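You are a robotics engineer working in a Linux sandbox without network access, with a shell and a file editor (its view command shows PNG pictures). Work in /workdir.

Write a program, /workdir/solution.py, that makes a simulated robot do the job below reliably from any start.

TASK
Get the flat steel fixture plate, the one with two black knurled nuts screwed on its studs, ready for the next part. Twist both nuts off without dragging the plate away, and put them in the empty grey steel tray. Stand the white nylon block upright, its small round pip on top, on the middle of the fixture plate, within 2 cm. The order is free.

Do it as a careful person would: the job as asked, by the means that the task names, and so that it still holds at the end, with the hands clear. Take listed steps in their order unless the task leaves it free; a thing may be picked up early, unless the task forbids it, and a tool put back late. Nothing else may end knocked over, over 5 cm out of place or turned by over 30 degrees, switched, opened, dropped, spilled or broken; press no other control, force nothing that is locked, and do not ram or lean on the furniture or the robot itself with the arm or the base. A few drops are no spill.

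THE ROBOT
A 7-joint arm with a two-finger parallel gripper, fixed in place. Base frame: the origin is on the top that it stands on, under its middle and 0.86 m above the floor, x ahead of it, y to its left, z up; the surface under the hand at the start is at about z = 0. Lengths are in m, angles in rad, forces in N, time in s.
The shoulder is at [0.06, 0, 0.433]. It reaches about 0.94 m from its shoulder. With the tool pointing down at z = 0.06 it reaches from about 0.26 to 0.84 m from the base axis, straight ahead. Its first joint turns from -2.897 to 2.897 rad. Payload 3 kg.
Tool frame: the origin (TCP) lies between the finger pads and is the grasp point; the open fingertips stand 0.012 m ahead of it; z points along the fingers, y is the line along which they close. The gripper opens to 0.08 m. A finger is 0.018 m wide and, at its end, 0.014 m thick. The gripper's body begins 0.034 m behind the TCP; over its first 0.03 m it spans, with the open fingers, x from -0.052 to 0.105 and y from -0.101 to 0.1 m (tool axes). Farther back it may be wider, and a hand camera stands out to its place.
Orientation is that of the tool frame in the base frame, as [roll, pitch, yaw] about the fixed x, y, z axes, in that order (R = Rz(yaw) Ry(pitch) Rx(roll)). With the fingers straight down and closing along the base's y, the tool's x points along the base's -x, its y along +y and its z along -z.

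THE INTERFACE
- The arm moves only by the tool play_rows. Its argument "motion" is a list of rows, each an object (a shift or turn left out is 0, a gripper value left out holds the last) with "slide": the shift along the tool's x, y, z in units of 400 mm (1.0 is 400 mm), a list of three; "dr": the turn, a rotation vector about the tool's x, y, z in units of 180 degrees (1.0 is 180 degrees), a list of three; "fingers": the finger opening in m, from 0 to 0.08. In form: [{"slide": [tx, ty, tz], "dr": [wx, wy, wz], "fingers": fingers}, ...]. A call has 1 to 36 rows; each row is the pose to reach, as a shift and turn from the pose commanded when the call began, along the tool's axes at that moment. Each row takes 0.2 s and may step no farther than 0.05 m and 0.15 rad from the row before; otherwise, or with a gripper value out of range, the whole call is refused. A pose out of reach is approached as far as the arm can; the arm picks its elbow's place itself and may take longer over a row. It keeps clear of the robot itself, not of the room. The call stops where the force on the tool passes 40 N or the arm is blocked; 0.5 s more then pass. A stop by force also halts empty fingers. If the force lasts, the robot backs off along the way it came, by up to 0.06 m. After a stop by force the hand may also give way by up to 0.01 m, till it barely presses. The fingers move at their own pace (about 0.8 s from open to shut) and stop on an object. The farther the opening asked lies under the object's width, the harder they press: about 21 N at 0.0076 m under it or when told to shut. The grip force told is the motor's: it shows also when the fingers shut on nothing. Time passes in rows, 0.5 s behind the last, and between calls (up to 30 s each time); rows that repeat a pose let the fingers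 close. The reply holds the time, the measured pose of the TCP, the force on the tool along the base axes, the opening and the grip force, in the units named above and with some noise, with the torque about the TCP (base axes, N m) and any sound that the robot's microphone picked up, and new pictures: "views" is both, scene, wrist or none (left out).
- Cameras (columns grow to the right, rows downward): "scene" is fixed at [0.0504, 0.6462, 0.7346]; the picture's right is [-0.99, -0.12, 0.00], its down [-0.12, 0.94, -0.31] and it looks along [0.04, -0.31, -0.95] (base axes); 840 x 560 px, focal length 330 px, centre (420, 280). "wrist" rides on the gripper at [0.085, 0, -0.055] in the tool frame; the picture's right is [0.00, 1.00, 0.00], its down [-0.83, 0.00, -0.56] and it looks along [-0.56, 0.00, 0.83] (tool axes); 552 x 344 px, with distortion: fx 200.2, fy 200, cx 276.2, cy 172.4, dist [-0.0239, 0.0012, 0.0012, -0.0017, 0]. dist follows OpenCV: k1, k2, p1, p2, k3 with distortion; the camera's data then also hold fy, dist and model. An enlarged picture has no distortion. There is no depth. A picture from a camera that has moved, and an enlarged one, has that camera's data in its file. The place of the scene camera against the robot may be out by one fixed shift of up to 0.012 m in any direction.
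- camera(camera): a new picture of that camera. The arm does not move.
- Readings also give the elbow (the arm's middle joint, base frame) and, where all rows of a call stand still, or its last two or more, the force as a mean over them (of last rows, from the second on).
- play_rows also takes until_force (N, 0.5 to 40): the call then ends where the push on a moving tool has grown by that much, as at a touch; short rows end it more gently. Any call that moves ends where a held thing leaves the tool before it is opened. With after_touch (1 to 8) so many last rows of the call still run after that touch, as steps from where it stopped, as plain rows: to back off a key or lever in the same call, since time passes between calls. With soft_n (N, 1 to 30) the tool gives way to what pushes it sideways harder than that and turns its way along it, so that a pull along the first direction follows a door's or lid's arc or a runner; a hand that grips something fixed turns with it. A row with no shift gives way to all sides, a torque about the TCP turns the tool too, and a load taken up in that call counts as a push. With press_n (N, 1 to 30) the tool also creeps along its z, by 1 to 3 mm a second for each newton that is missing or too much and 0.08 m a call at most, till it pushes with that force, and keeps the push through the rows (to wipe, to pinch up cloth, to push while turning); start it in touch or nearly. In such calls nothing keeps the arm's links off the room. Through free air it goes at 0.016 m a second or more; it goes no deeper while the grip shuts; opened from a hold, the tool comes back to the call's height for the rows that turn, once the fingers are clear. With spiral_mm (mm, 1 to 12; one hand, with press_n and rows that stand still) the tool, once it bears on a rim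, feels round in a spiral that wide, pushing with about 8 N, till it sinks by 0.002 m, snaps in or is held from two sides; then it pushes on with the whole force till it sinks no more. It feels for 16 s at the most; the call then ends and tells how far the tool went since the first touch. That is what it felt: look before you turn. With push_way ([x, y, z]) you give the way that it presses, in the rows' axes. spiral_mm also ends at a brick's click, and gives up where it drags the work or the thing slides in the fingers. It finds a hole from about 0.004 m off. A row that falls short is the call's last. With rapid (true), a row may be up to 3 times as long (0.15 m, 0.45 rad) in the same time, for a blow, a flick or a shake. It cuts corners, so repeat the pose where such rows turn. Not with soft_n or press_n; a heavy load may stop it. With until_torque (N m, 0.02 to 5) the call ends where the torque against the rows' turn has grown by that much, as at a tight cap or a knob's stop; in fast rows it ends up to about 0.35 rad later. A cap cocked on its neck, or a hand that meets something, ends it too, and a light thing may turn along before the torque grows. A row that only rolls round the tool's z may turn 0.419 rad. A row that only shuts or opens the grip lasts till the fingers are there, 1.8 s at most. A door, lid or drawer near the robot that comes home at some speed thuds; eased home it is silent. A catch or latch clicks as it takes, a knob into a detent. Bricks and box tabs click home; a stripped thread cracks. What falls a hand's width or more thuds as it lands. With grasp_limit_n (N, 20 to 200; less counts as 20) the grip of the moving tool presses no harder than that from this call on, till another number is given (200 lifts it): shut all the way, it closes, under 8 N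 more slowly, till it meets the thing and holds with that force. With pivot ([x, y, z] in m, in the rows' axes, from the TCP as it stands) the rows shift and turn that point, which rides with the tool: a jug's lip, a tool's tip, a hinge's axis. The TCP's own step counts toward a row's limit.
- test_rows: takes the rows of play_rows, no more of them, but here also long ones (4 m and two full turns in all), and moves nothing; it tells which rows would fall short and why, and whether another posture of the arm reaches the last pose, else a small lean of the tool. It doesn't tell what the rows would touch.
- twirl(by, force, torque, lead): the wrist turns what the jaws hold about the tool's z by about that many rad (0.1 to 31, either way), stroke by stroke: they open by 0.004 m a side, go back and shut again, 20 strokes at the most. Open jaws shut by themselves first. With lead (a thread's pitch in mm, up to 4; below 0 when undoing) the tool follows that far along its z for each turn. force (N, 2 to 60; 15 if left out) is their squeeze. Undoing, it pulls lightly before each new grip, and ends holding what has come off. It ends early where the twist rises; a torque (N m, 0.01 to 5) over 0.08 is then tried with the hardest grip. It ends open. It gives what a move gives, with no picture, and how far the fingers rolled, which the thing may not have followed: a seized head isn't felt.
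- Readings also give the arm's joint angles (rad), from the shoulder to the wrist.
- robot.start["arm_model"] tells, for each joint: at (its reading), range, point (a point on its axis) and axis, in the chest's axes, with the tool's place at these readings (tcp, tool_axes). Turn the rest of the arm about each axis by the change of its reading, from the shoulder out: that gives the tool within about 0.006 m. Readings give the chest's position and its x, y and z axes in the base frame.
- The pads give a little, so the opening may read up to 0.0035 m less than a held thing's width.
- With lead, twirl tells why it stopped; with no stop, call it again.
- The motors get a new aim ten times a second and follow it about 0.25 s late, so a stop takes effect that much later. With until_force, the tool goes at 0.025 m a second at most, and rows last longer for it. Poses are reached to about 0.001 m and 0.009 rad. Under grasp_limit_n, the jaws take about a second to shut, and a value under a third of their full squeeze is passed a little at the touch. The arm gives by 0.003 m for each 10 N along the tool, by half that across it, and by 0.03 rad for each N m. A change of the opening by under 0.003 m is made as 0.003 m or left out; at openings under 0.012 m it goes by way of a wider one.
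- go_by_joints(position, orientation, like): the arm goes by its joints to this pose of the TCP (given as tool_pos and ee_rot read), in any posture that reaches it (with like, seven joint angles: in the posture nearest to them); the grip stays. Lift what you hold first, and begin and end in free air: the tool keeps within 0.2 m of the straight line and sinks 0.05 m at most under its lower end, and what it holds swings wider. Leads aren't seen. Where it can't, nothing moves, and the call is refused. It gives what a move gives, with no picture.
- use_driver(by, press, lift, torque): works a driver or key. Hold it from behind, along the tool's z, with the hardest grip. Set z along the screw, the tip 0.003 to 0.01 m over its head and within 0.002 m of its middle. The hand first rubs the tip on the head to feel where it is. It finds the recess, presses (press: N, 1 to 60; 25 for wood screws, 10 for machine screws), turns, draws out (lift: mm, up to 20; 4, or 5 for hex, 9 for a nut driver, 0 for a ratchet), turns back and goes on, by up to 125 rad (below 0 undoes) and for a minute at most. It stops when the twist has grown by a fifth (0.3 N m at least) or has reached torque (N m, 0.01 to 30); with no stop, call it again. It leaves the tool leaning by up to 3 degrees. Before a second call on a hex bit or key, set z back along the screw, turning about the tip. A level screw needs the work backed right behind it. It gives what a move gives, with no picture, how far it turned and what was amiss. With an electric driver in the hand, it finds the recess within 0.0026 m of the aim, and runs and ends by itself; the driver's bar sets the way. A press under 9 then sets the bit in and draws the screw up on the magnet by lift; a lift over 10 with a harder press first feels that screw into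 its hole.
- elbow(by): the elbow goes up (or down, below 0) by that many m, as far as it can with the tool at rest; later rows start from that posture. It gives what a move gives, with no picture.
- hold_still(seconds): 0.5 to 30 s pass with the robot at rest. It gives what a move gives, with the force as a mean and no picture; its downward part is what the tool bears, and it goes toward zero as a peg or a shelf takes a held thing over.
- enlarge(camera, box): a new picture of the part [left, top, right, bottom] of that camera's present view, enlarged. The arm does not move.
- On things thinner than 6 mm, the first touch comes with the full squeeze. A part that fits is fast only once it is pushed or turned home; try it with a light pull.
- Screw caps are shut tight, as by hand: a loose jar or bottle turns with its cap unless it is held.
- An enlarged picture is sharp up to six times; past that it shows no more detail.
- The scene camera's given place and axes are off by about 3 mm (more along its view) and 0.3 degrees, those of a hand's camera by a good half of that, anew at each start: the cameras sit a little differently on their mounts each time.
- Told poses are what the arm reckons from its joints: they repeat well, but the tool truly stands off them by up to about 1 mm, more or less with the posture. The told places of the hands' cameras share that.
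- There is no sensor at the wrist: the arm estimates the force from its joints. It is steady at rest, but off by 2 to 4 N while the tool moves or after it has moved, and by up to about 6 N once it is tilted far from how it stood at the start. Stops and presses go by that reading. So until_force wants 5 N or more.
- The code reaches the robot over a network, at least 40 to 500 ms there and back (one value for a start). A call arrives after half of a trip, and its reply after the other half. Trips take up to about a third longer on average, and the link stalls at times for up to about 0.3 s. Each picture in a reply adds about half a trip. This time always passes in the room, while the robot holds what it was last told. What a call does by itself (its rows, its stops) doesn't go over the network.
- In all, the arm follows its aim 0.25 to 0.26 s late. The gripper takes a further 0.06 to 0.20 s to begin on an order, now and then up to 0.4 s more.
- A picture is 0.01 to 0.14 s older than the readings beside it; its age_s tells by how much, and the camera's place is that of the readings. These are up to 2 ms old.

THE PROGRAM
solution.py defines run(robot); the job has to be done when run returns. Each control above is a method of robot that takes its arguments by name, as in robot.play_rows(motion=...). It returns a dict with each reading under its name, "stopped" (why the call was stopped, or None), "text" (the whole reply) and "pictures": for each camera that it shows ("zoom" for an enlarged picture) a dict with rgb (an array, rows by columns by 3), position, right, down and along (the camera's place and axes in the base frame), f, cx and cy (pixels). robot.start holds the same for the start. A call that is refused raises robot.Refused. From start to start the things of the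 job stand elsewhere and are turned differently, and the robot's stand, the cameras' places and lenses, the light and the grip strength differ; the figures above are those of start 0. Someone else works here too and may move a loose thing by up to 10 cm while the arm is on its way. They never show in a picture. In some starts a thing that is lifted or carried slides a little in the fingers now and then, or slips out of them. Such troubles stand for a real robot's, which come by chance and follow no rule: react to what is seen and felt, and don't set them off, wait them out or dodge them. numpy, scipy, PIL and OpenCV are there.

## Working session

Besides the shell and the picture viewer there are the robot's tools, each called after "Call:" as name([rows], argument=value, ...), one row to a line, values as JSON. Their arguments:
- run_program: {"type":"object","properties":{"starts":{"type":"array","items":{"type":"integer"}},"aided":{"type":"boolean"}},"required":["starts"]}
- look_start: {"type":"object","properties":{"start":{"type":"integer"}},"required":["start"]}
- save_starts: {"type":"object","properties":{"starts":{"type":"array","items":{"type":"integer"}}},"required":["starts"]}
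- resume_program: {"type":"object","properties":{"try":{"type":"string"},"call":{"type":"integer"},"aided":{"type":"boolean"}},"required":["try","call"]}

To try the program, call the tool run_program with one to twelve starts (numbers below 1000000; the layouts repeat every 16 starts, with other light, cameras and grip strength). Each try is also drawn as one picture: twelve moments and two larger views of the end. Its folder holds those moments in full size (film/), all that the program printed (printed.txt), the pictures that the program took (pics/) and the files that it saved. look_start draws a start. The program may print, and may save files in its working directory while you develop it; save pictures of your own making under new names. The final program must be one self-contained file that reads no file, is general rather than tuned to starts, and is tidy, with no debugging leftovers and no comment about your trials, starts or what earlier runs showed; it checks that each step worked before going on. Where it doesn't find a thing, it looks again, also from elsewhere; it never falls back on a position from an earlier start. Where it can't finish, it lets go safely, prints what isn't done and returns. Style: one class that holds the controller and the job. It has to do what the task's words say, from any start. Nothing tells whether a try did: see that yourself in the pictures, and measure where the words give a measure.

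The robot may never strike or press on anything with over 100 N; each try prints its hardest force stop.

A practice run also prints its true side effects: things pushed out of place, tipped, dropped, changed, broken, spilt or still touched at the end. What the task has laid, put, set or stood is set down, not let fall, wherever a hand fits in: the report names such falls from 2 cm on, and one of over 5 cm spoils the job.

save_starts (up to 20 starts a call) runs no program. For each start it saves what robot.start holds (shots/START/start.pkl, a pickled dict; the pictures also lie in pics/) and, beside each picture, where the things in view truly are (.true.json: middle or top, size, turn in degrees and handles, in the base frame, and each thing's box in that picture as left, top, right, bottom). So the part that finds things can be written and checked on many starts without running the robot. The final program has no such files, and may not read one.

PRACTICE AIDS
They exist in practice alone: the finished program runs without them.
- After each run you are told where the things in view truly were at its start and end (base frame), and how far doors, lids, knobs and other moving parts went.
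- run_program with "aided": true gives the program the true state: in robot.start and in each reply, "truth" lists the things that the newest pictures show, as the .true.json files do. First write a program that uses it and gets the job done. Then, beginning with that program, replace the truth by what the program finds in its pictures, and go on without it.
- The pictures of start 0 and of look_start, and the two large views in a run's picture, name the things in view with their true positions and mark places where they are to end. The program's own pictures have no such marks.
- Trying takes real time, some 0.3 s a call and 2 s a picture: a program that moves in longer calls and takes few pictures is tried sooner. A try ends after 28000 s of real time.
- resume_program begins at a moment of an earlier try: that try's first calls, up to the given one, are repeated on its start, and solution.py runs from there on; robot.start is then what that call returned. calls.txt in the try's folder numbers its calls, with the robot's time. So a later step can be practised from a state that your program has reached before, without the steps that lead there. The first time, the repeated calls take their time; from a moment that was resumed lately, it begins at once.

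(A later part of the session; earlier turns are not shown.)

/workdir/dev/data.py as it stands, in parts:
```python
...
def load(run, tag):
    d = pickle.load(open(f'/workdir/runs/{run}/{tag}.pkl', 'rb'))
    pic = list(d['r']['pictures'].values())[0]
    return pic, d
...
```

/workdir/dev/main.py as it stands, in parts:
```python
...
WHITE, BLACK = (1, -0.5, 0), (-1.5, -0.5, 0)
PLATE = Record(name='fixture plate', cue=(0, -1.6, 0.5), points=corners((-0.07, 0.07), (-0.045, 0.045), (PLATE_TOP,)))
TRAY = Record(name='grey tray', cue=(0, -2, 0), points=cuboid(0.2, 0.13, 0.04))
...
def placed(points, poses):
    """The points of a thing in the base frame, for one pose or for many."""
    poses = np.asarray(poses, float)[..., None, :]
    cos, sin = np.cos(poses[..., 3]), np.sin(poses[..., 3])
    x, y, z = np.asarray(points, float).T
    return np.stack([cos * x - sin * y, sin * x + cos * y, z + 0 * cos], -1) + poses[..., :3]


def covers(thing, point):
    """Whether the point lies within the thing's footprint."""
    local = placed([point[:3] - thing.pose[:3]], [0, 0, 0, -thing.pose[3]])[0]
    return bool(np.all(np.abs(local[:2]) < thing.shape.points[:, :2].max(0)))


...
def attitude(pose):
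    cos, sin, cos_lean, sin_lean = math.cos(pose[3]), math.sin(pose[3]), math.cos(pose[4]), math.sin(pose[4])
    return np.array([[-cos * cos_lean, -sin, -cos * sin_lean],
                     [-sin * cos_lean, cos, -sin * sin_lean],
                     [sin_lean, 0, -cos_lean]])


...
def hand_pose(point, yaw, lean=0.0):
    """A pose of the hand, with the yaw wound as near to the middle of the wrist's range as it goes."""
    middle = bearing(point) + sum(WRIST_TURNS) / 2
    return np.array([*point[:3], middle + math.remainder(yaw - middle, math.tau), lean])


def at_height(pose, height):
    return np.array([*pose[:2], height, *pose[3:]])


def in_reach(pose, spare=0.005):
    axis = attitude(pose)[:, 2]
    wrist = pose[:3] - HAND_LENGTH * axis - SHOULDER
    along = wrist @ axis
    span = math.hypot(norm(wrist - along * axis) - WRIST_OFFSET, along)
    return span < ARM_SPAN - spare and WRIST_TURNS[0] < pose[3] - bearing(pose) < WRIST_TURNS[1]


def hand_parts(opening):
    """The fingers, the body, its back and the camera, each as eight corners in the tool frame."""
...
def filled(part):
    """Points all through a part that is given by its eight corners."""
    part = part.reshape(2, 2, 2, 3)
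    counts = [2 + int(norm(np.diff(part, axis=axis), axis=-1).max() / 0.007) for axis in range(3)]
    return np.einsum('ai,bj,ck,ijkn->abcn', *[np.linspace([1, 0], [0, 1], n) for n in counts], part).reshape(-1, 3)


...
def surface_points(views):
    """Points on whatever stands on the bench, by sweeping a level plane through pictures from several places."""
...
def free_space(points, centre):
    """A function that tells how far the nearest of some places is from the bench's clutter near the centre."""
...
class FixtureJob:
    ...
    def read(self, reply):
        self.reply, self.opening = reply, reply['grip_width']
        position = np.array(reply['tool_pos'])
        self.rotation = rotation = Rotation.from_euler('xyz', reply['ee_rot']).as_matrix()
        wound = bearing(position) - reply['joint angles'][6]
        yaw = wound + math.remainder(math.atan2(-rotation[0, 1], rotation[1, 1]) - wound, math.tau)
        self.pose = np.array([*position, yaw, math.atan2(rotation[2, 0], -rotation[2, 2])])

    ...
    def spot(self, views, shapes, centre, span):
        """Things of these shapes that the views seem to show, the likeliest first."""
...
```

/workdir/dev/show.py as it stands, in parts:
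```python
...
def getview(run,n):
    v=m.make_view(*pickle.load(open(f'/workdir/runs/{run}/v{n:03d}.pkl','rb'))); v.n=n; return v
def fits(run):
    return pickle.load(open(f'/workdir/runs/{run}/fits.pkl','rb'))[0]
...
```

```bash
cd /workdir
python - <<'E'
import pickle,numpy as np
np.set_printoptions(precision=3,suppress=True,linewidth=200)
f,tr=pickle.load(open('runs/013_start223/fits.pkl','rb'))
for i,t in enumerate(tr[:48]):
    print(i,t[0],t[1],t[2],np.round(t[4],2), t[5][-60:].replace('\n','|'))
E
```

```text
0 0.0 [ 0.495  0.199  0.253 -0.     0.   ] 0.08 [ 0.39  0.1   0.04  2.47 -0.01  0.57  0.44] 
1 5.9 [ 0.42   0.219  0.36  -0.     0.   ] 0.08 [ 0.44 -0.28  0.1   2.58  0.04  0.85  0.52] 
2 7.6 [0.421 0.22  0.33  0.554 0.003] 0.08 [ 0.51 -0.22  0.04  2.6   0.01  0.76 -0.02] 
3 11.8 [ 0.42   0.221  0.33   2.046 -0.002] 0.08 [ 0.66 -0.23 -0.11  2.61 -0.04  0.75 -1.47] 
4 16.1 [ 0.42   0.22   0.33   3.653 -0.002] 0.08 [ 0.83 -0.23 -0.29  2.61 -0.09  0.76 -3.04] 
5 21.4 [ 0.42   0.109  0.25   1.515 -0.005] 0.08 [ 0.45 -0.15 -0.17  2.8  -0.04  0.49 -1.2 ] 
6 25.7 [ 0.422 -0.002  0.171 -0.601 -0.002] 0.08 [ 0.24  0.11 -0.22  2.83  0.12  0.2   0.51] 
7 29.5 [0.421 0.001 0.171 1.039 0.001] 0.08 [-0.03  0.11  0.03  2.83 -0.02  0.2  -1.02] 
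8 32.8 [0.42  0.003 0.17  2.545 0.003] 0.08 [-0.3   0.12  0.26  2.83 -0.17  0.19 -2.42] 
9 38.2 [ 0.418 -0.003  0.33  -0.007  0.   ] 0.08 [-0.4  -0.47  0.42  2.79  0.26  0.8  -0.2 ] 
10 41.2 [ 0.671 -0.     0.249  0.001  0.001] 0.08 [-0.39  0.46  0.41  1.98 -0.26  0.75  0.17] 
11 45.0 [ 0.419 -0.001  0.17   1.575  0.   ] 0.08 [-0.81  0.15  0.69  2.82 -0.46  0.22 -1.25] 
12 46.6 [ 0.418 -0.002  0.17   1.573 -0.   ] 0.052 [-0.81  0.15  0.69  2.82 -0.46  0.22 -1.25] 
13 47.5 [0.46  0.    0.17  1.573 0.   ] 0.052 [-0.75  0.24  0.64  2.69 -0.51  0.3  -1.2 ] 
14 48.6 [ 0.46   0.     0.087  1.573 -0.   ] 0.052 [-0.4   0.52  0.22  2.56 -0.94  0.13 -0.86] 
15 52.8 [ 0.459 -0.001  0.042  1.573 -0.   ] 0.052 [-0.26  0.66  0.06  2.46 -1.11  0.04 -0.68] 
16 118.8 [ 0.46   0.     0.046  4.378 -0.005] 0.044 [-0.62  0.71  0.37  2.42 -1.4   0.25 -3.32] 
17 181.4 [0.46  0.    0.05  4.376 0.003] 0.044 [-0.6   0.69  0.35  2.43 -1.38  0.22 -3.32] 
18 240.5 [0.459 0.001 0.058 4.388 0.009] 0.028 [-0.67  0.68  0.42  2.45 -1.34  0.26 -3.39] kes: 5|stopped: it has come off its thread and is still held
19 241.4 [0.459 0.    0.059 4.388 0.009] 0.028 [-0.67  0.68  0.42  2.45 -1.34  0.26 -3.4 ] 
20 244.2 [0.46  0.001 0.079 4.388 0.011] 0.028 [-0.7   0.62  0.46  2.5  -1.27  0.26 -3.44] 
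21 245.6 [0.459 0.    0.085 4.388 0.011] 0.028 [-0.72  0.6   0.48  2.51 -1.24  0.27 -3.47] 
22 248.5 [ 0.597  0.002  0.084  3.151 -0.007] 0.028 [-0.52  0.74  0.44  2.14 -0.76  0.43 -2.62] 
23 253.2 [0.597 0.    0.047 3.144 0.003] 0.028 [-0.47  0.83  0.37  2.09 -0.82  0.37 -2.57] 
24 257.3 [ 0.597  0.     0.018  3.144 -0.007] 0.028 [-0.44  0.9   0.34  2.04 -0.84  0.35 -2.55] ose now lies on the row's line, as far along as the tool got
25 258.4 [ 0.597  0.     0.018  3.144 -0.007] 0.038 [-0.44  0.9   0.34  2.04 -0.84  0.35 -2.55] 
26 259.9 [ 0.596  0.     0.078  3.142 -0.007] 0.038 [-0.52  0.75  0.43  2.13 -0.77  0.42 -2.61] 
27 261.4 [ 0.596  0.001  0.171  3.144 -0.005] 0.038 [-0.66  0.53  0.62  2.22 -0.61  0.56 -2.72] 
28 264.8 [ 0.634  0.     0.212  1.505 -0.006] 0.038 [-0.38  0.44  0.37  2.13 -0.26  0.62 -1.33] 
29 268.1 [0.669 0.    0.25  0.004 0.   ] 0.038 [-0.11  0.42  0.11  1.99 -0.08  0.73  0.05] 
30 271.3 [ 0.656  0.049  0.2   -1.302  0.003] 0.038 [ 0.18  0.49 -0.1   2.04  0.09  0.62  1.32] 
31 275.9 [ 0.635 -0.036  0.2    0.81   0.001] 0.038 [-0.31  0.46  0.25  2.12 -0.2   0.59 -0.73] 
32 280.6 [ 0.718 -0.012  0.2    2.898 -0.004] 0.038 [-0.57  0.75  0.62  1.75 -0.56  0.83 -2.58] 
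33 287.8 [ 0.42   0.001  0.168  1.568 -0.002] 0.038 [-0.56  0.14  0.48  2.83 -0.32  0.2  -1.34] 
34 289.1 [ 0.42   0.001  0.169  1.569 -0.002] 0.052 [-0.56  0.14  0.48  2.83 -0.32  0.2  -1.34] 
35 290.0 [ 0.379 -0.001  0.17   1.569 -0.002] 0.052 [-0.61  0.05  0.56  2.96 -0.18  0.14 -1.45] 
36 291.3 [ 0.38  -0.     0.086  1.57   0.   ] 0.052 [ 0.02  0.45 -0.22  2.78 -0.9  -0.12 -0.85] 
37 295.3 [ 0.379 -0.     0.043  1.569  0.002] 0.052 [ 0.21  0.67 -0.35  2.71 -0.82 -0.3  -0.85] 
38 361.4 [ 0.379 -0.     0.048  4.535  0.007] 0.0426 [ 0.61  0.88 -0.75  2.58 -1.32 -0.58 -3.18] 
39 437.1 [ 0.379 -0.     0.053  4.554  0.009] 0.0426 [ 0.6   0.85 -0.75  2.57 -1.37 -0.56 -3.17] 
40 482.9 [ 0.379 -0.002  0.061  4.559  0.016] 0.0276 [ 0.46  0.74 -0.65  2.59 -1.43 -0.44 -3.2 ] kes: 4|stopped: it has come off its thread and is still held
41 483.7 [ 0.379 -0.002  0.061  4.559  0.016] 0.0274 [ 0.46  0.74 -0.65  2.59 -1.43 -0.44 -3.2 ] 
42 486.4 [ 0.379 -0.001  0.08   4.559  0.016] 0.0274 [ 0.44  0.66 -0.65  2.6  -1.56 -0.39 -3.1 ] 
43 489.8 [0.55  0.    0.082 3.62  0.011] 0.0272 [ 0.13  0.9  -0.2   1.69 -2.86 -0.57 -0.71] 
44 492.9 [0.549 0.    0.052 3.62  0.016] 0.0272 [ 0.19  0.98 -0.31  1.67 -2.62 -0.56 -0.91] ose now lies on the row's line, as far along as the tool got
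45 494.0 [0.549 0.    0.052 3.62  0.016] 0.0372 [ 0.19  0.98 -0.31  1.67 -2.62 -0.56 -0.91] 
46 496.6 [0.547 0.001 0.1   3.62  0.024] 0.0372 [ 0.13  0.84 -0.2   1.73 -2.85 -0.57 -0.73] 
47 497.4 [0.546 0.    0.111 3.619 0.032] 0.0372 [ 0.13  0.81 -0.2   1.76 -2.85 -0.57 -0.73] 
```

```bash
cd /workdir/dev; grep -n "" ../runs/013_start213/log.txt | sed -n '/pick_up/,+14p' | head -40 | cut -c1-200; echo; grep -n "" ../runs/013_start215/log.txt | grep -B3 -A2 "still_there None" | head -30 | cut -c1-200; echo; tail -32 ../runs/013_start219/log.txt | cut -c1-200; cat data.py
```

```text
92: > pick_up [BLOCK[0.4404, 0.7216, 0.0, 3.9396] s0.82/0.71 seen1.00 w0.06 sp0.72] t 549.7
93:  > scan [BLOCK[0.4404, 0.7216, 0.0, 3.9396] s0.82/0.71 seen1.00 w0.06 sp0.72] t 549.7
94:     v27 [0.3944, 0.6344, 0.2496, 1.0896, 0.002]
95:     v28 [0.4397, 0.6116, 0.2497, 1.0816, 0.005]
96:     v29 [0.418, 0.6777, 0.2505, 1.0825, -0.009]
97:     v30 [0.3516, 0.6583, 0.2482, 1.0916, 0.003]
98:     v31 [0.3699, 0.5893, 0.2495, 1.0836, 0.002]
99:  < scan [BLOCK[0.4404, 0.7216, 0.0, 3.9396] s0.72/0.59 seen1.00 w0.07 sp0.45; fn]
100: ! pick_up RuntimeError('there is no room to take the nylon block')
101:! next_step RuntimeError('there is no room to take the nylon block')
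102:> get_clear [] t 565.1
103:> next_step [] t 569.9
104:     v32 [0.5717, 0.5674, 0.2508, 0.8376, -0.003]
105:  < look_again [TRAY[0.6154, 0.615, 0.0, 0.7904] s0.44/0.31 seen1.00 w-0.05 sp0.53; rec]
106:  > survey [[0.6154, 0.615, 0.0, 0.7904]; 0.1100] t 572.4
126: > pick_up [BLOCK[0.4405, 0.7218, 0.0, 3.9168] s0.82/0.71 seen1.00 w0.06 sp0.59] t 613.3
127:  > scan [BLOCK[0.4405, 0.7218, 0.0, 3.9168] s0.82/0.71 seen1.00 w0.06 sp0.59] t 613.3
128:     v42 [0.395, 0.6353, 0.2491, 1.0836, 0.0]
129:     v43 [0.4389, 0.6118, 0.2499, 1.0836, 0.003]
130:     v44 [0.4189, 0.6794, 0.2489, 1.0906, 0.003]
131:     v45 [0.351, 0.6592, 0.2492, 1.0816, 0.005]
132:     v46 [0.3717, 0.5904, 0.2496, 1.0826, 0.0]
133:  < scan [BLOCK[0.4405, 0.7218, 0.0, 3.9168] s0.71/0.58 seen1.00 w0.07 sp0.54; fn]
134: ! pick_up RuntimeError('there is no room to take the nylon block')
135:! next_step RuntimeError('there is no room to take the nylon block')
136:> get_clear [] t 628.9
137:> next_step [] t 634.2
138:     v47 [0.5709, 0.5669, 0.2492, 0.8306, 0.005]
139:  < look_again [TRAY[0.615, 0.615, 0.0, 0.7904] s0.44/0.30 seen1.00 w-0.05 sp0.52; rec]
140:  > survey [[0.615, 0.615, 0.0, 0.7904]; 0.1100] t 636.6
160: > pick_up [BLOCK[0.4406, 0.7218, 0.0, 3.9396] s0.82/0.70 seen1.00 w0.06 sp0.61] t 676.1
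161:  > scan [BLOCK[0.4406, 0.7218, 0.0, 3.9396] s0.82/0.70 seen1.00 w0.06 sp0.61] t 676.1
162:     v57 [0.3952, 0.6355, 0.2499, 1.0856, 0.0]
163:     v58 [0.4392, 0.6104, 0.2494, 1.0856, 0.0]
164:     v59 [0.4203, 0.6783, 0.2494, 1.0746, 0.004]
165:     v60 [0.3503, 0.658, 0.2497, 1.0836, -0.002]
166:     v61 [0.3712, 0.5903, 0.248, 1.0836, 0.0]
167:  < scan [BLOCK[0.4404, 0.7218, 0.0, 3.9396] s0.72/0.59 seen1.00 w0.07 sp0.44; fn]
168: ! pick_up RuntimeError('there is no room to take the nylon block')
169:! next_step RuntimeError('there is no room to take the nylon block')

72:  < place_in_tray [0.601, 0.5891, 0.0203, 3.932, 0.2]
73:  > carry [[0.601, 0.5891, 0.0203, 3.932, 0.2]; fn] t 561.4
74:     v18 [0.6005, 0.5895, 0.0846, 3.9333, 0.201]
75:  < still_there None
76:      v19 [0.5718, 0.5671, 0.2495, 0.8356, 0.0]
77:   < look_again [TRAY[0.6153, 0.6146, 0.0, 0.7904] s0.45/0.31 seen1.00 w-0.07 sp0.48; rec]
--
85:  < place_in_tray [0.6013, 0.5891, 0.0203, 3.932, 0.2]
86:  > carry [[0.6013, 0.5891, 0.0203, 3.932, 0.2]; fn] t 585.2
87:     v23 [0.6017, 0.59, 0.085, 3.9289, 0.203]
88:  < still_there None
89:      v24 [0.5721, 0.5669, 0.2499, 0.8286, 0.003]
90:   < look_again [TRAY[0.6149, 0.6146, 0.0, 0.7904] s0.45/0.30 seen1.00 w-0.07 sp0.48; rec]
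--
98:  < place_in_tray [0.6009, 0.5891, 0.0203, 3.932, 0.2]
99:  > carry [[0.6009, 0.5891, 0.0203, 3.932, 0.2]; fn] t 611.5
100:     v28 [0.6006, 0.5899, 0.0858, 3.9287, 0.199]
101:  < still_there None
102:      v29 [0.5728, 0.5667, 0.2506, 0.8356, 0.002]
103:   < look_again [TRAY[0.6149, 0.6146, 0.0, 0.7904] s0.46/0.31 seen1.00 w-0.07 sp0.47; rec]
--
111:  < place_in_tray [0.6009, 0.5891, 0.0203, 3.932, 0.2]
112:  > carry [[0.6009, 0.5891, 0.0203, 3.932, 0.2]; fn] t 638.8
113:     v33 [0.6006, 0.5888, 0.0847, 3.9337, 0.2]
114:  < still_there None
115:      v34 [0.5717, 0.5663, 0.2497, 0.8366, -0.007]
116:   < look_again [TRAY[0.6153, 0.6146, 0.0, 0.7904] s0.46/0.31 seen1.00 w-0.07 sp0.48; rec]

  < survey [rec; rec; rec]
  < spot [NUT[0.5863, 0.6068, 0.004, 2.618] s0.47/0.14 seen1.00 w0.03 sp0.87; NUT[0.563, 0.5665, 0.004, 1.0472] s0.39/-0.04 seen1.00 w0.05 sp0.67; NUT_ON_SIDE[0.7169, 0.6564, 0.0, 2.0944] s0.24/0.00 s
 < nuts_in_tray [NUT[0.5632, 0.5653, 0.004, 0.0]; NUT[0.5886, 0.6017, 0.004, 0.0]]
     v87 [0.4372, 0.4382, 0.1711, 2.3566, -0.002]
  < look_again [PLATE[0.4367, 0.4385, 0.0, 0.7888] s0.57/0.48 seen1.00 w0.02 sp1.01; rec]
 < nuts_on_studs []
 > find [[rec; rec; rec]; [0.4367, 0.4385, 0.0, 0.7888]] t 925.7
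    v88 [0.437, 0.4391, 0.3295, 0.8636, 0.002]
  < spot [BLOCK_ON_END[0.0627, 0.8754, 0.0, 2.3175] s0.42/0.04 seen0.66 w0.19 sp1.20; BLOCK[0.1354, 0.7207, 0.0, 0.5236] s0.33/0.00 seen1.00 w-0.15 sp1.78; BLOCK_ON_END[0.5971, 0.8255, 0.0, 0.824] s0.
    v89 [0.4371, 0.4387, 0.3299, 2.3626, 0.002]
  < spot [BLOCK_ON_SIDE[0.4374, 0.4388, 0.02, 0.807] s0.46/0.33 seen1.00 w0.01 sp0.03; BLOCK_ON_END[0.2674, 0.8079, 0.0, -0.6009] s0.43/0.14 seen1.00 w0.01 sp1.26; BLOCK_ON_SIDE[0.2506, 0.8335, 0.0, 3
    v90 [0.4371, 0.4387, 0.3299, 2.3626, 0.002]
 < find BLOCK_ON_SIDE[0.4369, 0.4388, 0.02, 0.7875] s0.56/0.41 seen1.00 w0.01 sp0.02
 > survey [[0.4369, 0.4388, 0.02, 0.7875]; 0.0700] t 936.7
    v91 [0.4779, 0.4682, 0.1999, 3.7666, 0.002]
    v92 [0.4409, 0.3882, 0.201, 1.6496, -0.003]
    v93 [0.3914, 0.4604, 0.1998, -0.4386, 0.002]
 < survey [rec; rec; rec]
 > pick_up [BLOCK_ON_SIDE[0.4376, 0.4389, 0.02, 0.7875] s0.57/0.30 seen0.94 w0.02 sp0.44] t 953.9
  > scan [BLOCK_ON_SIDE[0.4376, 0.4389, 0.02, 0.7875] s0.57/0.30 seen0.94 w0.02 sp0.44] t 953.9
     v94 [0.4054, 0.4015, 0.2492, 0.8636, -0.004]
     v95 [0.4437, 0.3688, 0.2496, 0.8746, -0.002]
     v96 [0.4389, 0.4404, 0.2502, 0.8636, 0.004]
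     v97 [0.3678, 0.4332, 0.2501, 0.8726, -0.002]
     v98 [0.3732, 0.363, 0.2497, 0.8726, -0.007]
  < scan [BLOCK_ON_SIDE[0.4372, 0.4394, 0.02, 0.7875] s0.28/0.01 seen1.00 w0.02 sp0.55; fn]
     v99 [0.4367, 0.4395, 0.0996, 0.7886, -0.002]
  < still_there None
 ! pick_up RuntimeError('the nylon block is no longer where it was')
! next_step RuntimeError('the nylon block is no longer where it was')
> get_clear [] t 978.8
camera_error [0.0012, -0.0015, -0.0006] cpu 62 clock 983.3
import pickle, glob, json, os, numpy as np
def load(run, tag):
    d = pickle.load(open(f'/workdir/runs/{run}/{tag}.pkl', 'rb'))
    pic = list(d['r']['pictures'].values())[0]
    return pic, d
def truth(run, tag, name):
    out = []
    for f in [f'/workdir/runs/{run}/{tag}.pkl'] + glob.glob(f'/workdir/runs/{run}/*.pkl'):
        d = pickle.load(open(f, 'rb'))
        out = [t for t in d['r'].get('truth', []) if t['name'] == name and ('centre' in t or 'top' in t)]
        if out: return out
RUNS = [f'005_start{s}' for s in (2, 26, 12, 1, 23, 5, 16, 15, 9, 4, 11)]
def sheet(ims, cols, out, labels=None):
    from PIL import Image, ImageDraw
    ims = [Image.fromarray(np.ascontiguousarray(i)).convert('RGB') for i in ims]
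    W = max(i.width for i in ims); H = max(i.height for i in ims)
    S = Image.new('RGB', (W * cols, H * -(-len(ims) // cols)))
    for k, i in enumerate(ims):
        if labels: ImageDraw.Draw(i).text((3, 3), str(labels[k]), fill=(255, 255, 0))
        S.paste(i, (W * (k % cols), H * (k // cols)))
    S.save(out)
```

```bash
cd /workdir/dev; python show.py 013_start215 18 013_start213 27 29 013_start219 91 92 93 96 99 94; cat > t5.py <<'E'
import sys,math,itertools,numpy as np
import main as m
from show import *
np.set_printoptions(precision=4,suppress=True)
views=[getview('013_start213',n) for n in range(27,32)]
pts=m.surface_points(views)
thing=m.Record(shape=m.BLOCK,pose=np.array([0.4404, 0.7216, 0.0, 3.9396]))
local=m.placed(pts-thing.pose[:3],[0,0,0,-thing.pose[3]+math.pi])
img=np.zeros((400,400,3),np.uint8)
o=np.argsort(local[:,2])
for p in local[o]:
    if abs(p[0])<.2 and abs(p[1])<.2: img[int(199-p[1]*1000),int(200+p[0]*1000)]=cv2.applyColorMap(np.uint8([[min(255,p[2]*2000)]]),cv2.COLORMAP_JET)[0,0][::-1]
cv2.imwrite('/workdir/view/b.png',cv2.resize(img[...,::-1],None,fx=1.5,fy=1.5))
keep=np.any(np.abs(local[:,:2])>thing.shape.points[:,:2].max(0)+.008,1)
cl=m.free_space(pts[keep],thing.pose)
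for turn in range(4):
  for lean in np.arange(-5,10)/10:
    pose=m.hand_pose(thing.pose+[0,0,.024,0],thing.pose[3]+turn*math.pi/2,lean)
    op=(.05 if turn%2 else .03)+.012
    hand=np.vstack([m.filled(p) for p in m.hand_parts(op)])
    P=pose[:3]+hand@m.attitude(pose).T
    r=(m.in_reach(pose),m.in_reach(m.at_height(pose,.17)),m.in_reach(pose,-.005))
    if any(r): print(turn,lean,pose,r,round(cl(P),4),round(P[:,2].min(),4))
E
python t5.py
```

```text
0 0.1 [0.4404 0.7216 0.024  3.9396 0.1   ] (False, np.True_, False) 0.0 0.0111
0 0.2 [0.4404 0.7216 0.024  3.9396 0.2   ] (False, np.True_, False) 0.0 0.0103
0 0.3 [0.4404 0.7216 0.024  3.9396 0.3   ] (np.True_, np.True_, np.True_) 0.0 0.0096
0 0.4 [0.4404 0.7216 0.024  3.9396 0.4   ] (np.True_, np.True_, np.True_) 0.0 0.0091
0 0.5 [0.4404 0.7216 0.024  3.9396 0.5   ] (np.True_, np.True_, np.True_) 0.0 0.0087
0 0.6 [0.4404 0.7216 0.024  3.9396 0.6   ] (np.True_, np.True_, np.True_) 0.0 0.0084
0 0.7 [0.4404 0.7216 0.024  3.9396 0.7   ] (np.True_, np.True_, np.True_) 0.0 0.0084
0 0.8 [0.4404 0.7216 0.024  3.9396 0.8   ] (np.True_, np.True_, np.True_) 0.0 0.0085
0 0.9 [0.4404 0.7216 0.024  3.9396 0.9   ] (np.True_, np.True_, np.True_) 0.0 0.0087
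1 0.4 [ 0.4404  0.7216  0.024  -0.7728  0.4   ] (False, np.True_, False) 0.0 0.0091
1 0.5 [ 0.4404  0.7216  0.024  -0.7728  0.5   ] (False, np.True_, False) 0.0003 0.0087
1 0.6 [ 0.4404  0.7216  0.024  -0.7728  0.6   ] (False, np.True_, False) 0.0006 0.0084
1 0.7 [ 0.4404  0.7216  0.024  -0.7728  0.7   ] (False, np.True_, False) 0.0 0.0084
1 0.8 [ 0.4404  0.7216  0.024  -0.7728  0.8   ] (False, np.True_, False) 0.0 0.0085
1 0.9 [ 0.4404  0.7216  0.024  -0.7728  0.9   ] (False, np.True_, False) 0.0 0.0087
2 -0.5 [ 0.4404  0.7216  0.024   0.798  -0.5   ] (np.True_, np.True_, np.True_) 0.0 0.0087
2 -0.4 [ 0.4404  0.7216  0.024   0.798  -0.4   ] (np.True_, np.True_, np.True_) 0.0 0.0091
2 -0.3 [ 0.4404  0.7216  0.024   0.798  -0.3   ] (np.True_, np.True_, np.True_) 0.0 0.0096
2 -0.2 [ 0.4404  0.7216  0.024   0.798  -0.2   ] (False, np.True_, False) 0.0 0.0103
2 -0.1 [ 0.4404  0.7216  0.024   0.798  -0.1   ] (False, np.True_, False) 0.0 0.0111
3 -0.5 [ 0.4404  0.7216  0.024   2.3688 -0.5   ] (False, np.True_, False) 0.0003 0.0087
3 -0.4 [ 0.4404  0.7216  0.024   2.3688 -0.4   ] (False, np.True_, False) 0.0 0.0091
```

View /workdir/view/a.png

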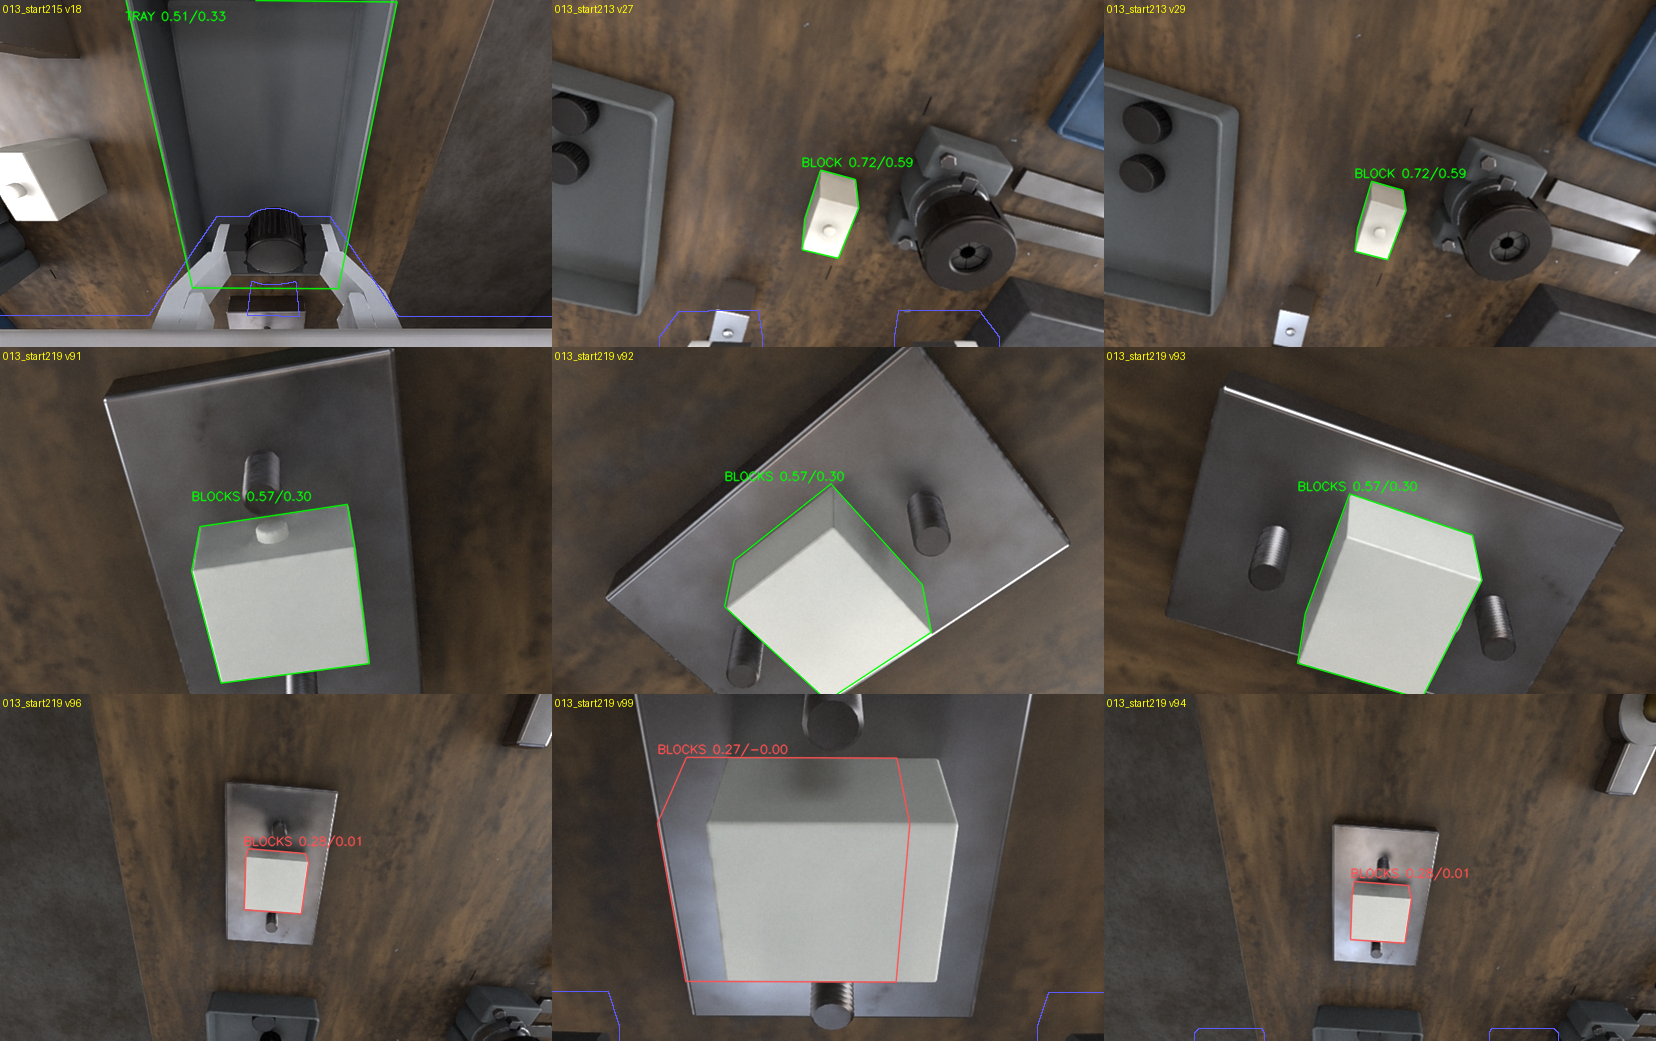

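View /workdir/view/b.png

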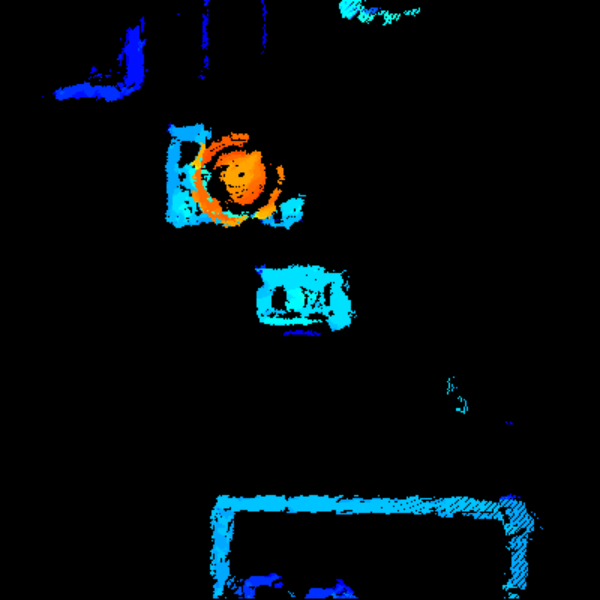

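```bash
cd /workdir/dev; cat > t5.py <<'E'
import sys,math,itertools,numpy as np
import main as m
from show import *
np.set_printoptions(precision=4,suppress=True)
views=[getview('013_start213',n) for n in range(27,32)]
pts=m.surface_points(views)
thing=m.Record(shape=m.BLOCK,pose=np.array([0.4404, 0.7216, 0.0, 0.798]))
local=m.placed(pts-thing.pose[:3],[0,0,0,-thing.pose[3]])
keep=np.any(np.abs(local[:,:2])>thing.shape.points[:,:2].max(0)+.014,1)
cl=m.free_space(pts[keep],thing.pose)
def margin(pose):
    axis = m.attitude(pose)[:, 2]
    wrist = pose[:3] - m.HAND_LENGTH * axis - m.SHOULDER
    along = wrist @ axis
    return m.ARM_SPAN-math.hypot(np.linalg.norm(wrist - along * axis) - m.WRIST_OFFSET, along)
for z,back in ((.026,0),(.032,.008)):
  print('z',z,'back',back)
  for off in range(-40,101,10):
    row=[]
    for lean in np.arange(2,11)/10:
        yaw=thing.pose[3]+math.radians(off)+math.pi
        pose=np.array([*thing.pose[:2],z,yaw,lean]); pose[:2]+=back*np.array([math.cos(yaw),math.sin(yaw)])
        hand=np.vstack([m.filled(p) for p in m.hand_parts(.07)])
        P=pose[:3]+hand@m.attitude(pose).T
        row.append(f'{margin(pose)*1000:4.0f}/{cl(P)*1000:<3.0f}')
    print(f'{off:4d}',' '.join(row))
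E
python t5.py; python - <<'E'
import json,glob,numpy as np
for s in range(16):
    for n in (s,s+16,*range(100+(s-100)%16,200,16)):
        try: t=json.load(open(glob.glob(f'/workdir/shots/{n}/pics/*scene.true.json')[0]))
        except Exception as e: continue
        t=t['things'] if isinstance(t,dict) else t
        b=[x for x in t if x['name']=='nylon blank' and 'centre' in x]
        if b:
            c=b[0]['centre']; print(s,n,c,b[0]['yaw'],round(np.hypot(c[0]-.06,c[1]),3), round(np.degrees(np.arctan2(c[1],c[0]-.06)))); break
E
```

```text
z 0.026 back 0
 -40  -19/0    -12/0     -6/0     -2/0      1/0      3/0      4/0      4/0      3/0  
 -30  -14/0     -5/0      2/0      8/0     12/0     16/0     18/0     19/0     19/0  
 -20  -10/0     -0/0      9/0     15/0     21/0     24/0     27/0     28/0     29/0  
 -10   -7/0      4/0     13/0     21/0     26/0     29/0     31/0     32/0     32/0  
   0   -5/0      7/0     17/0     24/0     29/0     32/0     32/0     31/0     30/0  
  10   -4/0      8/0     18/0     26/0     30/0     32/0     31/0     28/0     23/0  
  20   -4/0      8/0     18/0     26/0     31/0     32/0     31/0     27/0     21/0  
  30   -5/0      7/0     17/0     25/0     30/0     32/0     32/0     30/0     28/0  
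  40   -7/0      5/0     14/0     22/0     27/0     30/0     32/0     32/0     32/0  
  50   -9/0      1/0     10/0     17/0     22/4     26/8     29/8     30/7     30/2  
  60  -13/0     -4/0      4/5     10/10    15/12    19/12    21/12    22/12    22/6  
  70  -17/0    -10/0     -4/3      1/11     5/14     7/13     9/13     9/13     8/5  
  80  -22/0    -17/0    -13/3    -10/8     -8/7     -7/6     -7/6     -9/6    -11/5  
  90  -28/0    -25/0    -23/4    -23/9    -23/5    -24/1    -27/0    -30/0    -34/0  
 100  -34/0    -34/0    -35/3    -37/12   -40/16   -44/10   -48/4    -54/1    -60/0  
z 0.032 back 0.008
 -40  -13/0     -6/0     -1/0      4/0      7/0      9/0     10/0     10/0      8/0  
 -30   -7/0      1/0      9/0     15/0     19/0     22/0     25/0     26/0     25/0  
 -20   -3/0      8/0     16/0     23/0     29/0     32/0     35/0     36/0     37/0  
 -10    1/0     13/0     22/0     29/0     35/0     38/0     40/0     41/0     41/0  
   0    4/0     16/0     26/0     33/0     38/0     41/0     42/0     41/0     39/0  
  10    5/0     18/0     28/0     35/0     40/0     42/0     41/0     38/0     33/0  
  20    5/0     18/0     28/0     36/0     40/0     42/0     41/0     37/0     31/0  
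  30    4/0     17/0     27/0     34/0     39/0     42/0     42/0     40/0     38/0  
  40    2/0     14/0     23/0     31/0     36/0     39/3     41/7     42/6     41/1  
  50   -1/0      9/0     18/0     25/6     31/12    34/13    37/13    38/9     39/4  
  60   -6/2      3/6     11/11    17/17    22/17    26/17    28/16    29/14    29/7  
  70  -11/0     -4/3      2/11     7/18    11/19    13/19    15/19    15/15    14/5  
  80  -17/0    -12/2     -8/9     -5/11    -3/9     -3/8     -3/7     -4/7     -7/5  
  90  -24/0    -22/4    -20/10   -20/13   -20/8    -21/4    -24/1    -27/0    -31/0  
 100  -31/0    -32/3    -33/11   -35/19   -38/13   -42/8    -47/4    -52/1    -59/0  
0 0 [0.387, 0.699, 0.022] 45.0 0.772 65
1 1 [0.263, 0.58, 0.022] 45.0 0.614 71
2 2 [0.364, 0.496, 0.022] 45.0 0.582 58
3 3 [0.414, 0.604, 0.022] 45.0 0.7 60
4 4 [0.281, 0.678, 0.022] 45.0 0.713 72
5 5 [0.441, 0.722, 0.022] 45.0 0.816 62
6 6 [0.245, 0.587, 0.022] 45.0 0.615 73
7 7 [0.49, 0.718, 0.022] 45.0 0.837 59
8 8 [0.248, 0.667, 0.022] 45.0 0.693 74
9 9 [0.531, 0.404, 0.022] 45.0 0.621 41
10 10 [0.328, 0.597, 0.022] 45.0 0.654 66
11 11 [0.203, 0.59, 0.022] 45.0 0.607 76
12 12 [0.426, 0.6, 0.022] 45.0 0.703 59
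13 13 [0.335, 0.603, 0.022] 45.0 0.663 65
14 14 [0.309, 0.562, 0.022] 45.0 0.615 66
15 15 [0.696, 0.234, 0.022] 0.0 0.678 20
```

```bash
cd /workdir/dev
cat > t6.py <<'E'
import sys,re,glob,math,pickle,numpy as np
import main as m
from show import *
from multiprocessing import Pool
np.set_printoptions(precision=3,suppress=True)
def surveys(run):
    L=open(f'/workdir/runs/{run}/log.txt').read().split('\n'); out=[]; tray=plate=None
    for i,l in enumerate(L):
        g=re.search(r'look_again \[(TRAY|PLATE)(\[.*?\])',l)
        if g:
            t=m.Record(shape=getattr(m,g[1]),pose=np.array(eval(g[2])))
            if g[1]=='TRAY': tray=t
            else: plate=t
        g=re.search(r'> survey \[(\[.*?\]); (0.1[13])',l)
        if g:
            try: vs=[int(re.search(r'v(\d+)',L[i+k])[1]) for k in (1,2,3)]
            except: continue
            out.append((run,vs,np.array(eval(g[1])),float(g[2]),tray,plate))
    return out
def do(a):
    run,vs,c,span,tray,plate=a
    job=m.FixtureJob.__new__(m.FixtureJob); job.tray=tray; job.plate=plate
    views=[getview(run,n) for n in vs]
    r=job.spot(views,m.NUTS,c,span+.01)
    return f'{run[-3:]} v{vs[0]} {span} '+' | '.join(f"{'T' if m.covers(tray,t.pose) else 'o'}{'U' if t.shape is m.NUT else 'S'}{t.pose[:2]} {t.score:.2f}/{t.weakest:.2f} w{t.warmth:.2f} sp{t.spread:.1f}" for t in r[:4])
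if __name__=='__main__':
    jobs=[]
    for d in sorted(glob.glob('/workdir/runs/013_*')):
        s=surveys(d.split('/')[-1]); jobs+=[x for x in s if x[3]==.11][:2]+[x for x in s if x[3]==.13][:3]
    for l in Pool(4).map(do,jobs): print(l)
E
nproc; time python t6.py
```

```text
2
208 v11 0.11 TU[0.529 0.529] 0.36/-0.13 w0.09 sp0.9 | oS[0.684 0.623] 0.16/-0.03 w-0.05 sp0.2 | TU[0.601 0.679] 0.16/-0.05 w0.00 sp1.0
208 v18 0.11 TU[0.566 0.555] 0.48/0.16 w0.08 sp0.6 | TU[0.529 0.529] 0.33/-0.14 w0.10 sp0.8 | TU[0.601 0.68 ] 0.16/-0.05 w0.00 sp1.1
210 v11 0.11 TU[0.531 0.529] 0.37/-0.16 w0.02 sp0.9 | oS[0.684 0.623] 0.17/-0.04 w-0.11 sp0.2 | TS[0.599 0.681] 0.17/-0.04 w-0.08 sp1.2 | oU[0.468 0.572] 0.15/-0.05 w-0.07 sp0.7
210 v18 0.11 TU[0.567 0.555] 0.50/0.17 w0.01 sp0.7 | TU[0.53  0.529] 0.36/-0.16 w0.02 sp0.9 | TS[0.6   0.683] 0.17/-0.05 w-0.08 sp1.1 | oS[0.684 0.624] 0.16/-0.05 w-0.11 sp0.2
212 v11 0.11 TU[0.607 0.602] 0.48/0.19 w0.07 sp0.9 | oU[0.752 0.692] 0.16/-0.02 w-0.09 sp0.2
212 v18 0.11 TU[0.607 0.603] 0.45/0.15 w0.06 sp0.9 | TU[0.646 0.627] 0.44/0.06 w0.04 sp0.9 | TS[0.752 0.69 ] 0.23/-0.02 w-0.09 sp0.2
213 v11 0.11 TU[0.565 0.564] 0.38/-0.04 w0.07 sp0.6 | TS[0.514 0.6  ] 0.17/-0.05 w-0.06 sp1.0
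213 v18 0.11 TU[0.602 0.59 ] 0.47/0.18 w0.06 sp0.8 | TU[0.565 0.564] 0.37/-0.04 w0.07 sp0.8 | TS[0.514 0.6  ] 0.17/-0.05 w-0.06 sp0.8
215 v13 0.11 TU[0.565 0.564] 0.38/-0.03 w0.06 sp0.7 | TS[0.715 0.652] 0.23/0.02 w-0.07 sp0.2 | oS[0.512 0.603] 0.16/-0.06 w-0.06 sp1.0
215 v20 0.11 TU[0.565 0.564] 0.37/-0.05 w0.06 sp0.7 | TS[0.716 0.652] 0.23/0.02 w-0.07 sp0.2 | oU[0.506 0.61 ] 0.17/-0.07 w-0.04 sp0.7
215 v43 0.13 oS[0.492 0.411] 0.16/-0.07 w0.27 sp0.5
215 v46 0.13 TU[0.566 0.565] 0.42/0.05 w0.05 sp0.9 | TU[0.597 0.533] 0.44/0.02 w0.02 sp1.4 | oU[0.517 0.706] 0.18/-0.01 w0.29 sp0.4 | oU[0.52  0.472] 0.16/-0.07 w0.34 sp0.4
215 v49 0.13 oS[0.499 0.68 ] 0.19/0.00 w0.34 sp0.2 | oS[0.343 0.751] 0.27/-0.09 w-0.00 sp1.3
216 v16 0.11 TU[0.568 0.571] 0.39/0.05 w0.00 sp0.7 | oS[0.723 0.666] 0.24/0.01 w-0.16 sp0.2 | TS[0.516 0.612] 0.17/-0.05 w-0.14 sp0.9
216 v26 0.11 TU[0.603 0.609] 0.47/0.17 w-0.01 sp0.7 | TU[0.569 0.571] 0.38/0.04 w0.00 sp0.7 | oS[0.723 0.666] 0.23/-0.00 w-0.16 sp0.2 | TS[0.519 0.61 ] 0.17/-0.05 w-0.14 sp0.9
217 v11 0.11 TU[0.527 0.529] 0.33/-0.15 w0.04 sp0.8 | TS[0.602 0.683] 0.17/-0.04 w-0.06 sp1.1 | oS[0.626 0.683] 0.15/-0.06 w-0.07 sp0.7
217 v18 0.11 TU[0.566 0.555] 0.50/0.20 w0.03 sp0.7 | TU[0.528 0.529] 0.34/-0.14 w0.04 sp0.9 | TS[0.599 0.681] 0.17/-0.04 w-0.06 sp1.1 | oS[0.685 0.62 ] 0.16/-0.03 w-0.10 sp0.2
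219 v11 0.11 TU[0.563 0.566] 0.39/-0.06 w0.05 sp0.6 | oS[0.717 0.656] 0.25/0.01 w-0.11 sp0.3 | TS[0.513 0.601] 0.17/-0.05 w-0.10 sp1.0
219 v18 0.11 TU[0.586 0.607] 0.46/0.13 w0.03 sp0.9 | TU[0.563 0.566] 0.38/-0.03 w0.05 sp0.7 | oS[0.717 0.656] 0.24/0.01 w-0.12 sp0.2 | TS[0.513 0.602] 0.17/-0.05 w-0.10 sp0.9
220 v11 0.11 TU[0.604 0.604] 0.47/0.10 w-0.02 sp0.9
220 v18 0.11 TU[0.604 0.604] 0.46/0.09 w-0.02 sp0.9 | TU[0.64  0.632] 0.47/0.06 w-0.03 sp1.0
223 v15 0.11 TU[ 0.597 -0.   ] 0.37/-0.21 w0.04 sp1.0 | TS[0.586 0.042] 0.16/-0.08 w-0.10 sp0.5
real	0m30.225s
user	0m59.073s
sys	0m0.129s
```

```bash
cd /workdir/dev; python show.py 013_start217 18 19 20 013_start215 46 47 48 013_start223 15 16 17
```

```text
(no output)
```

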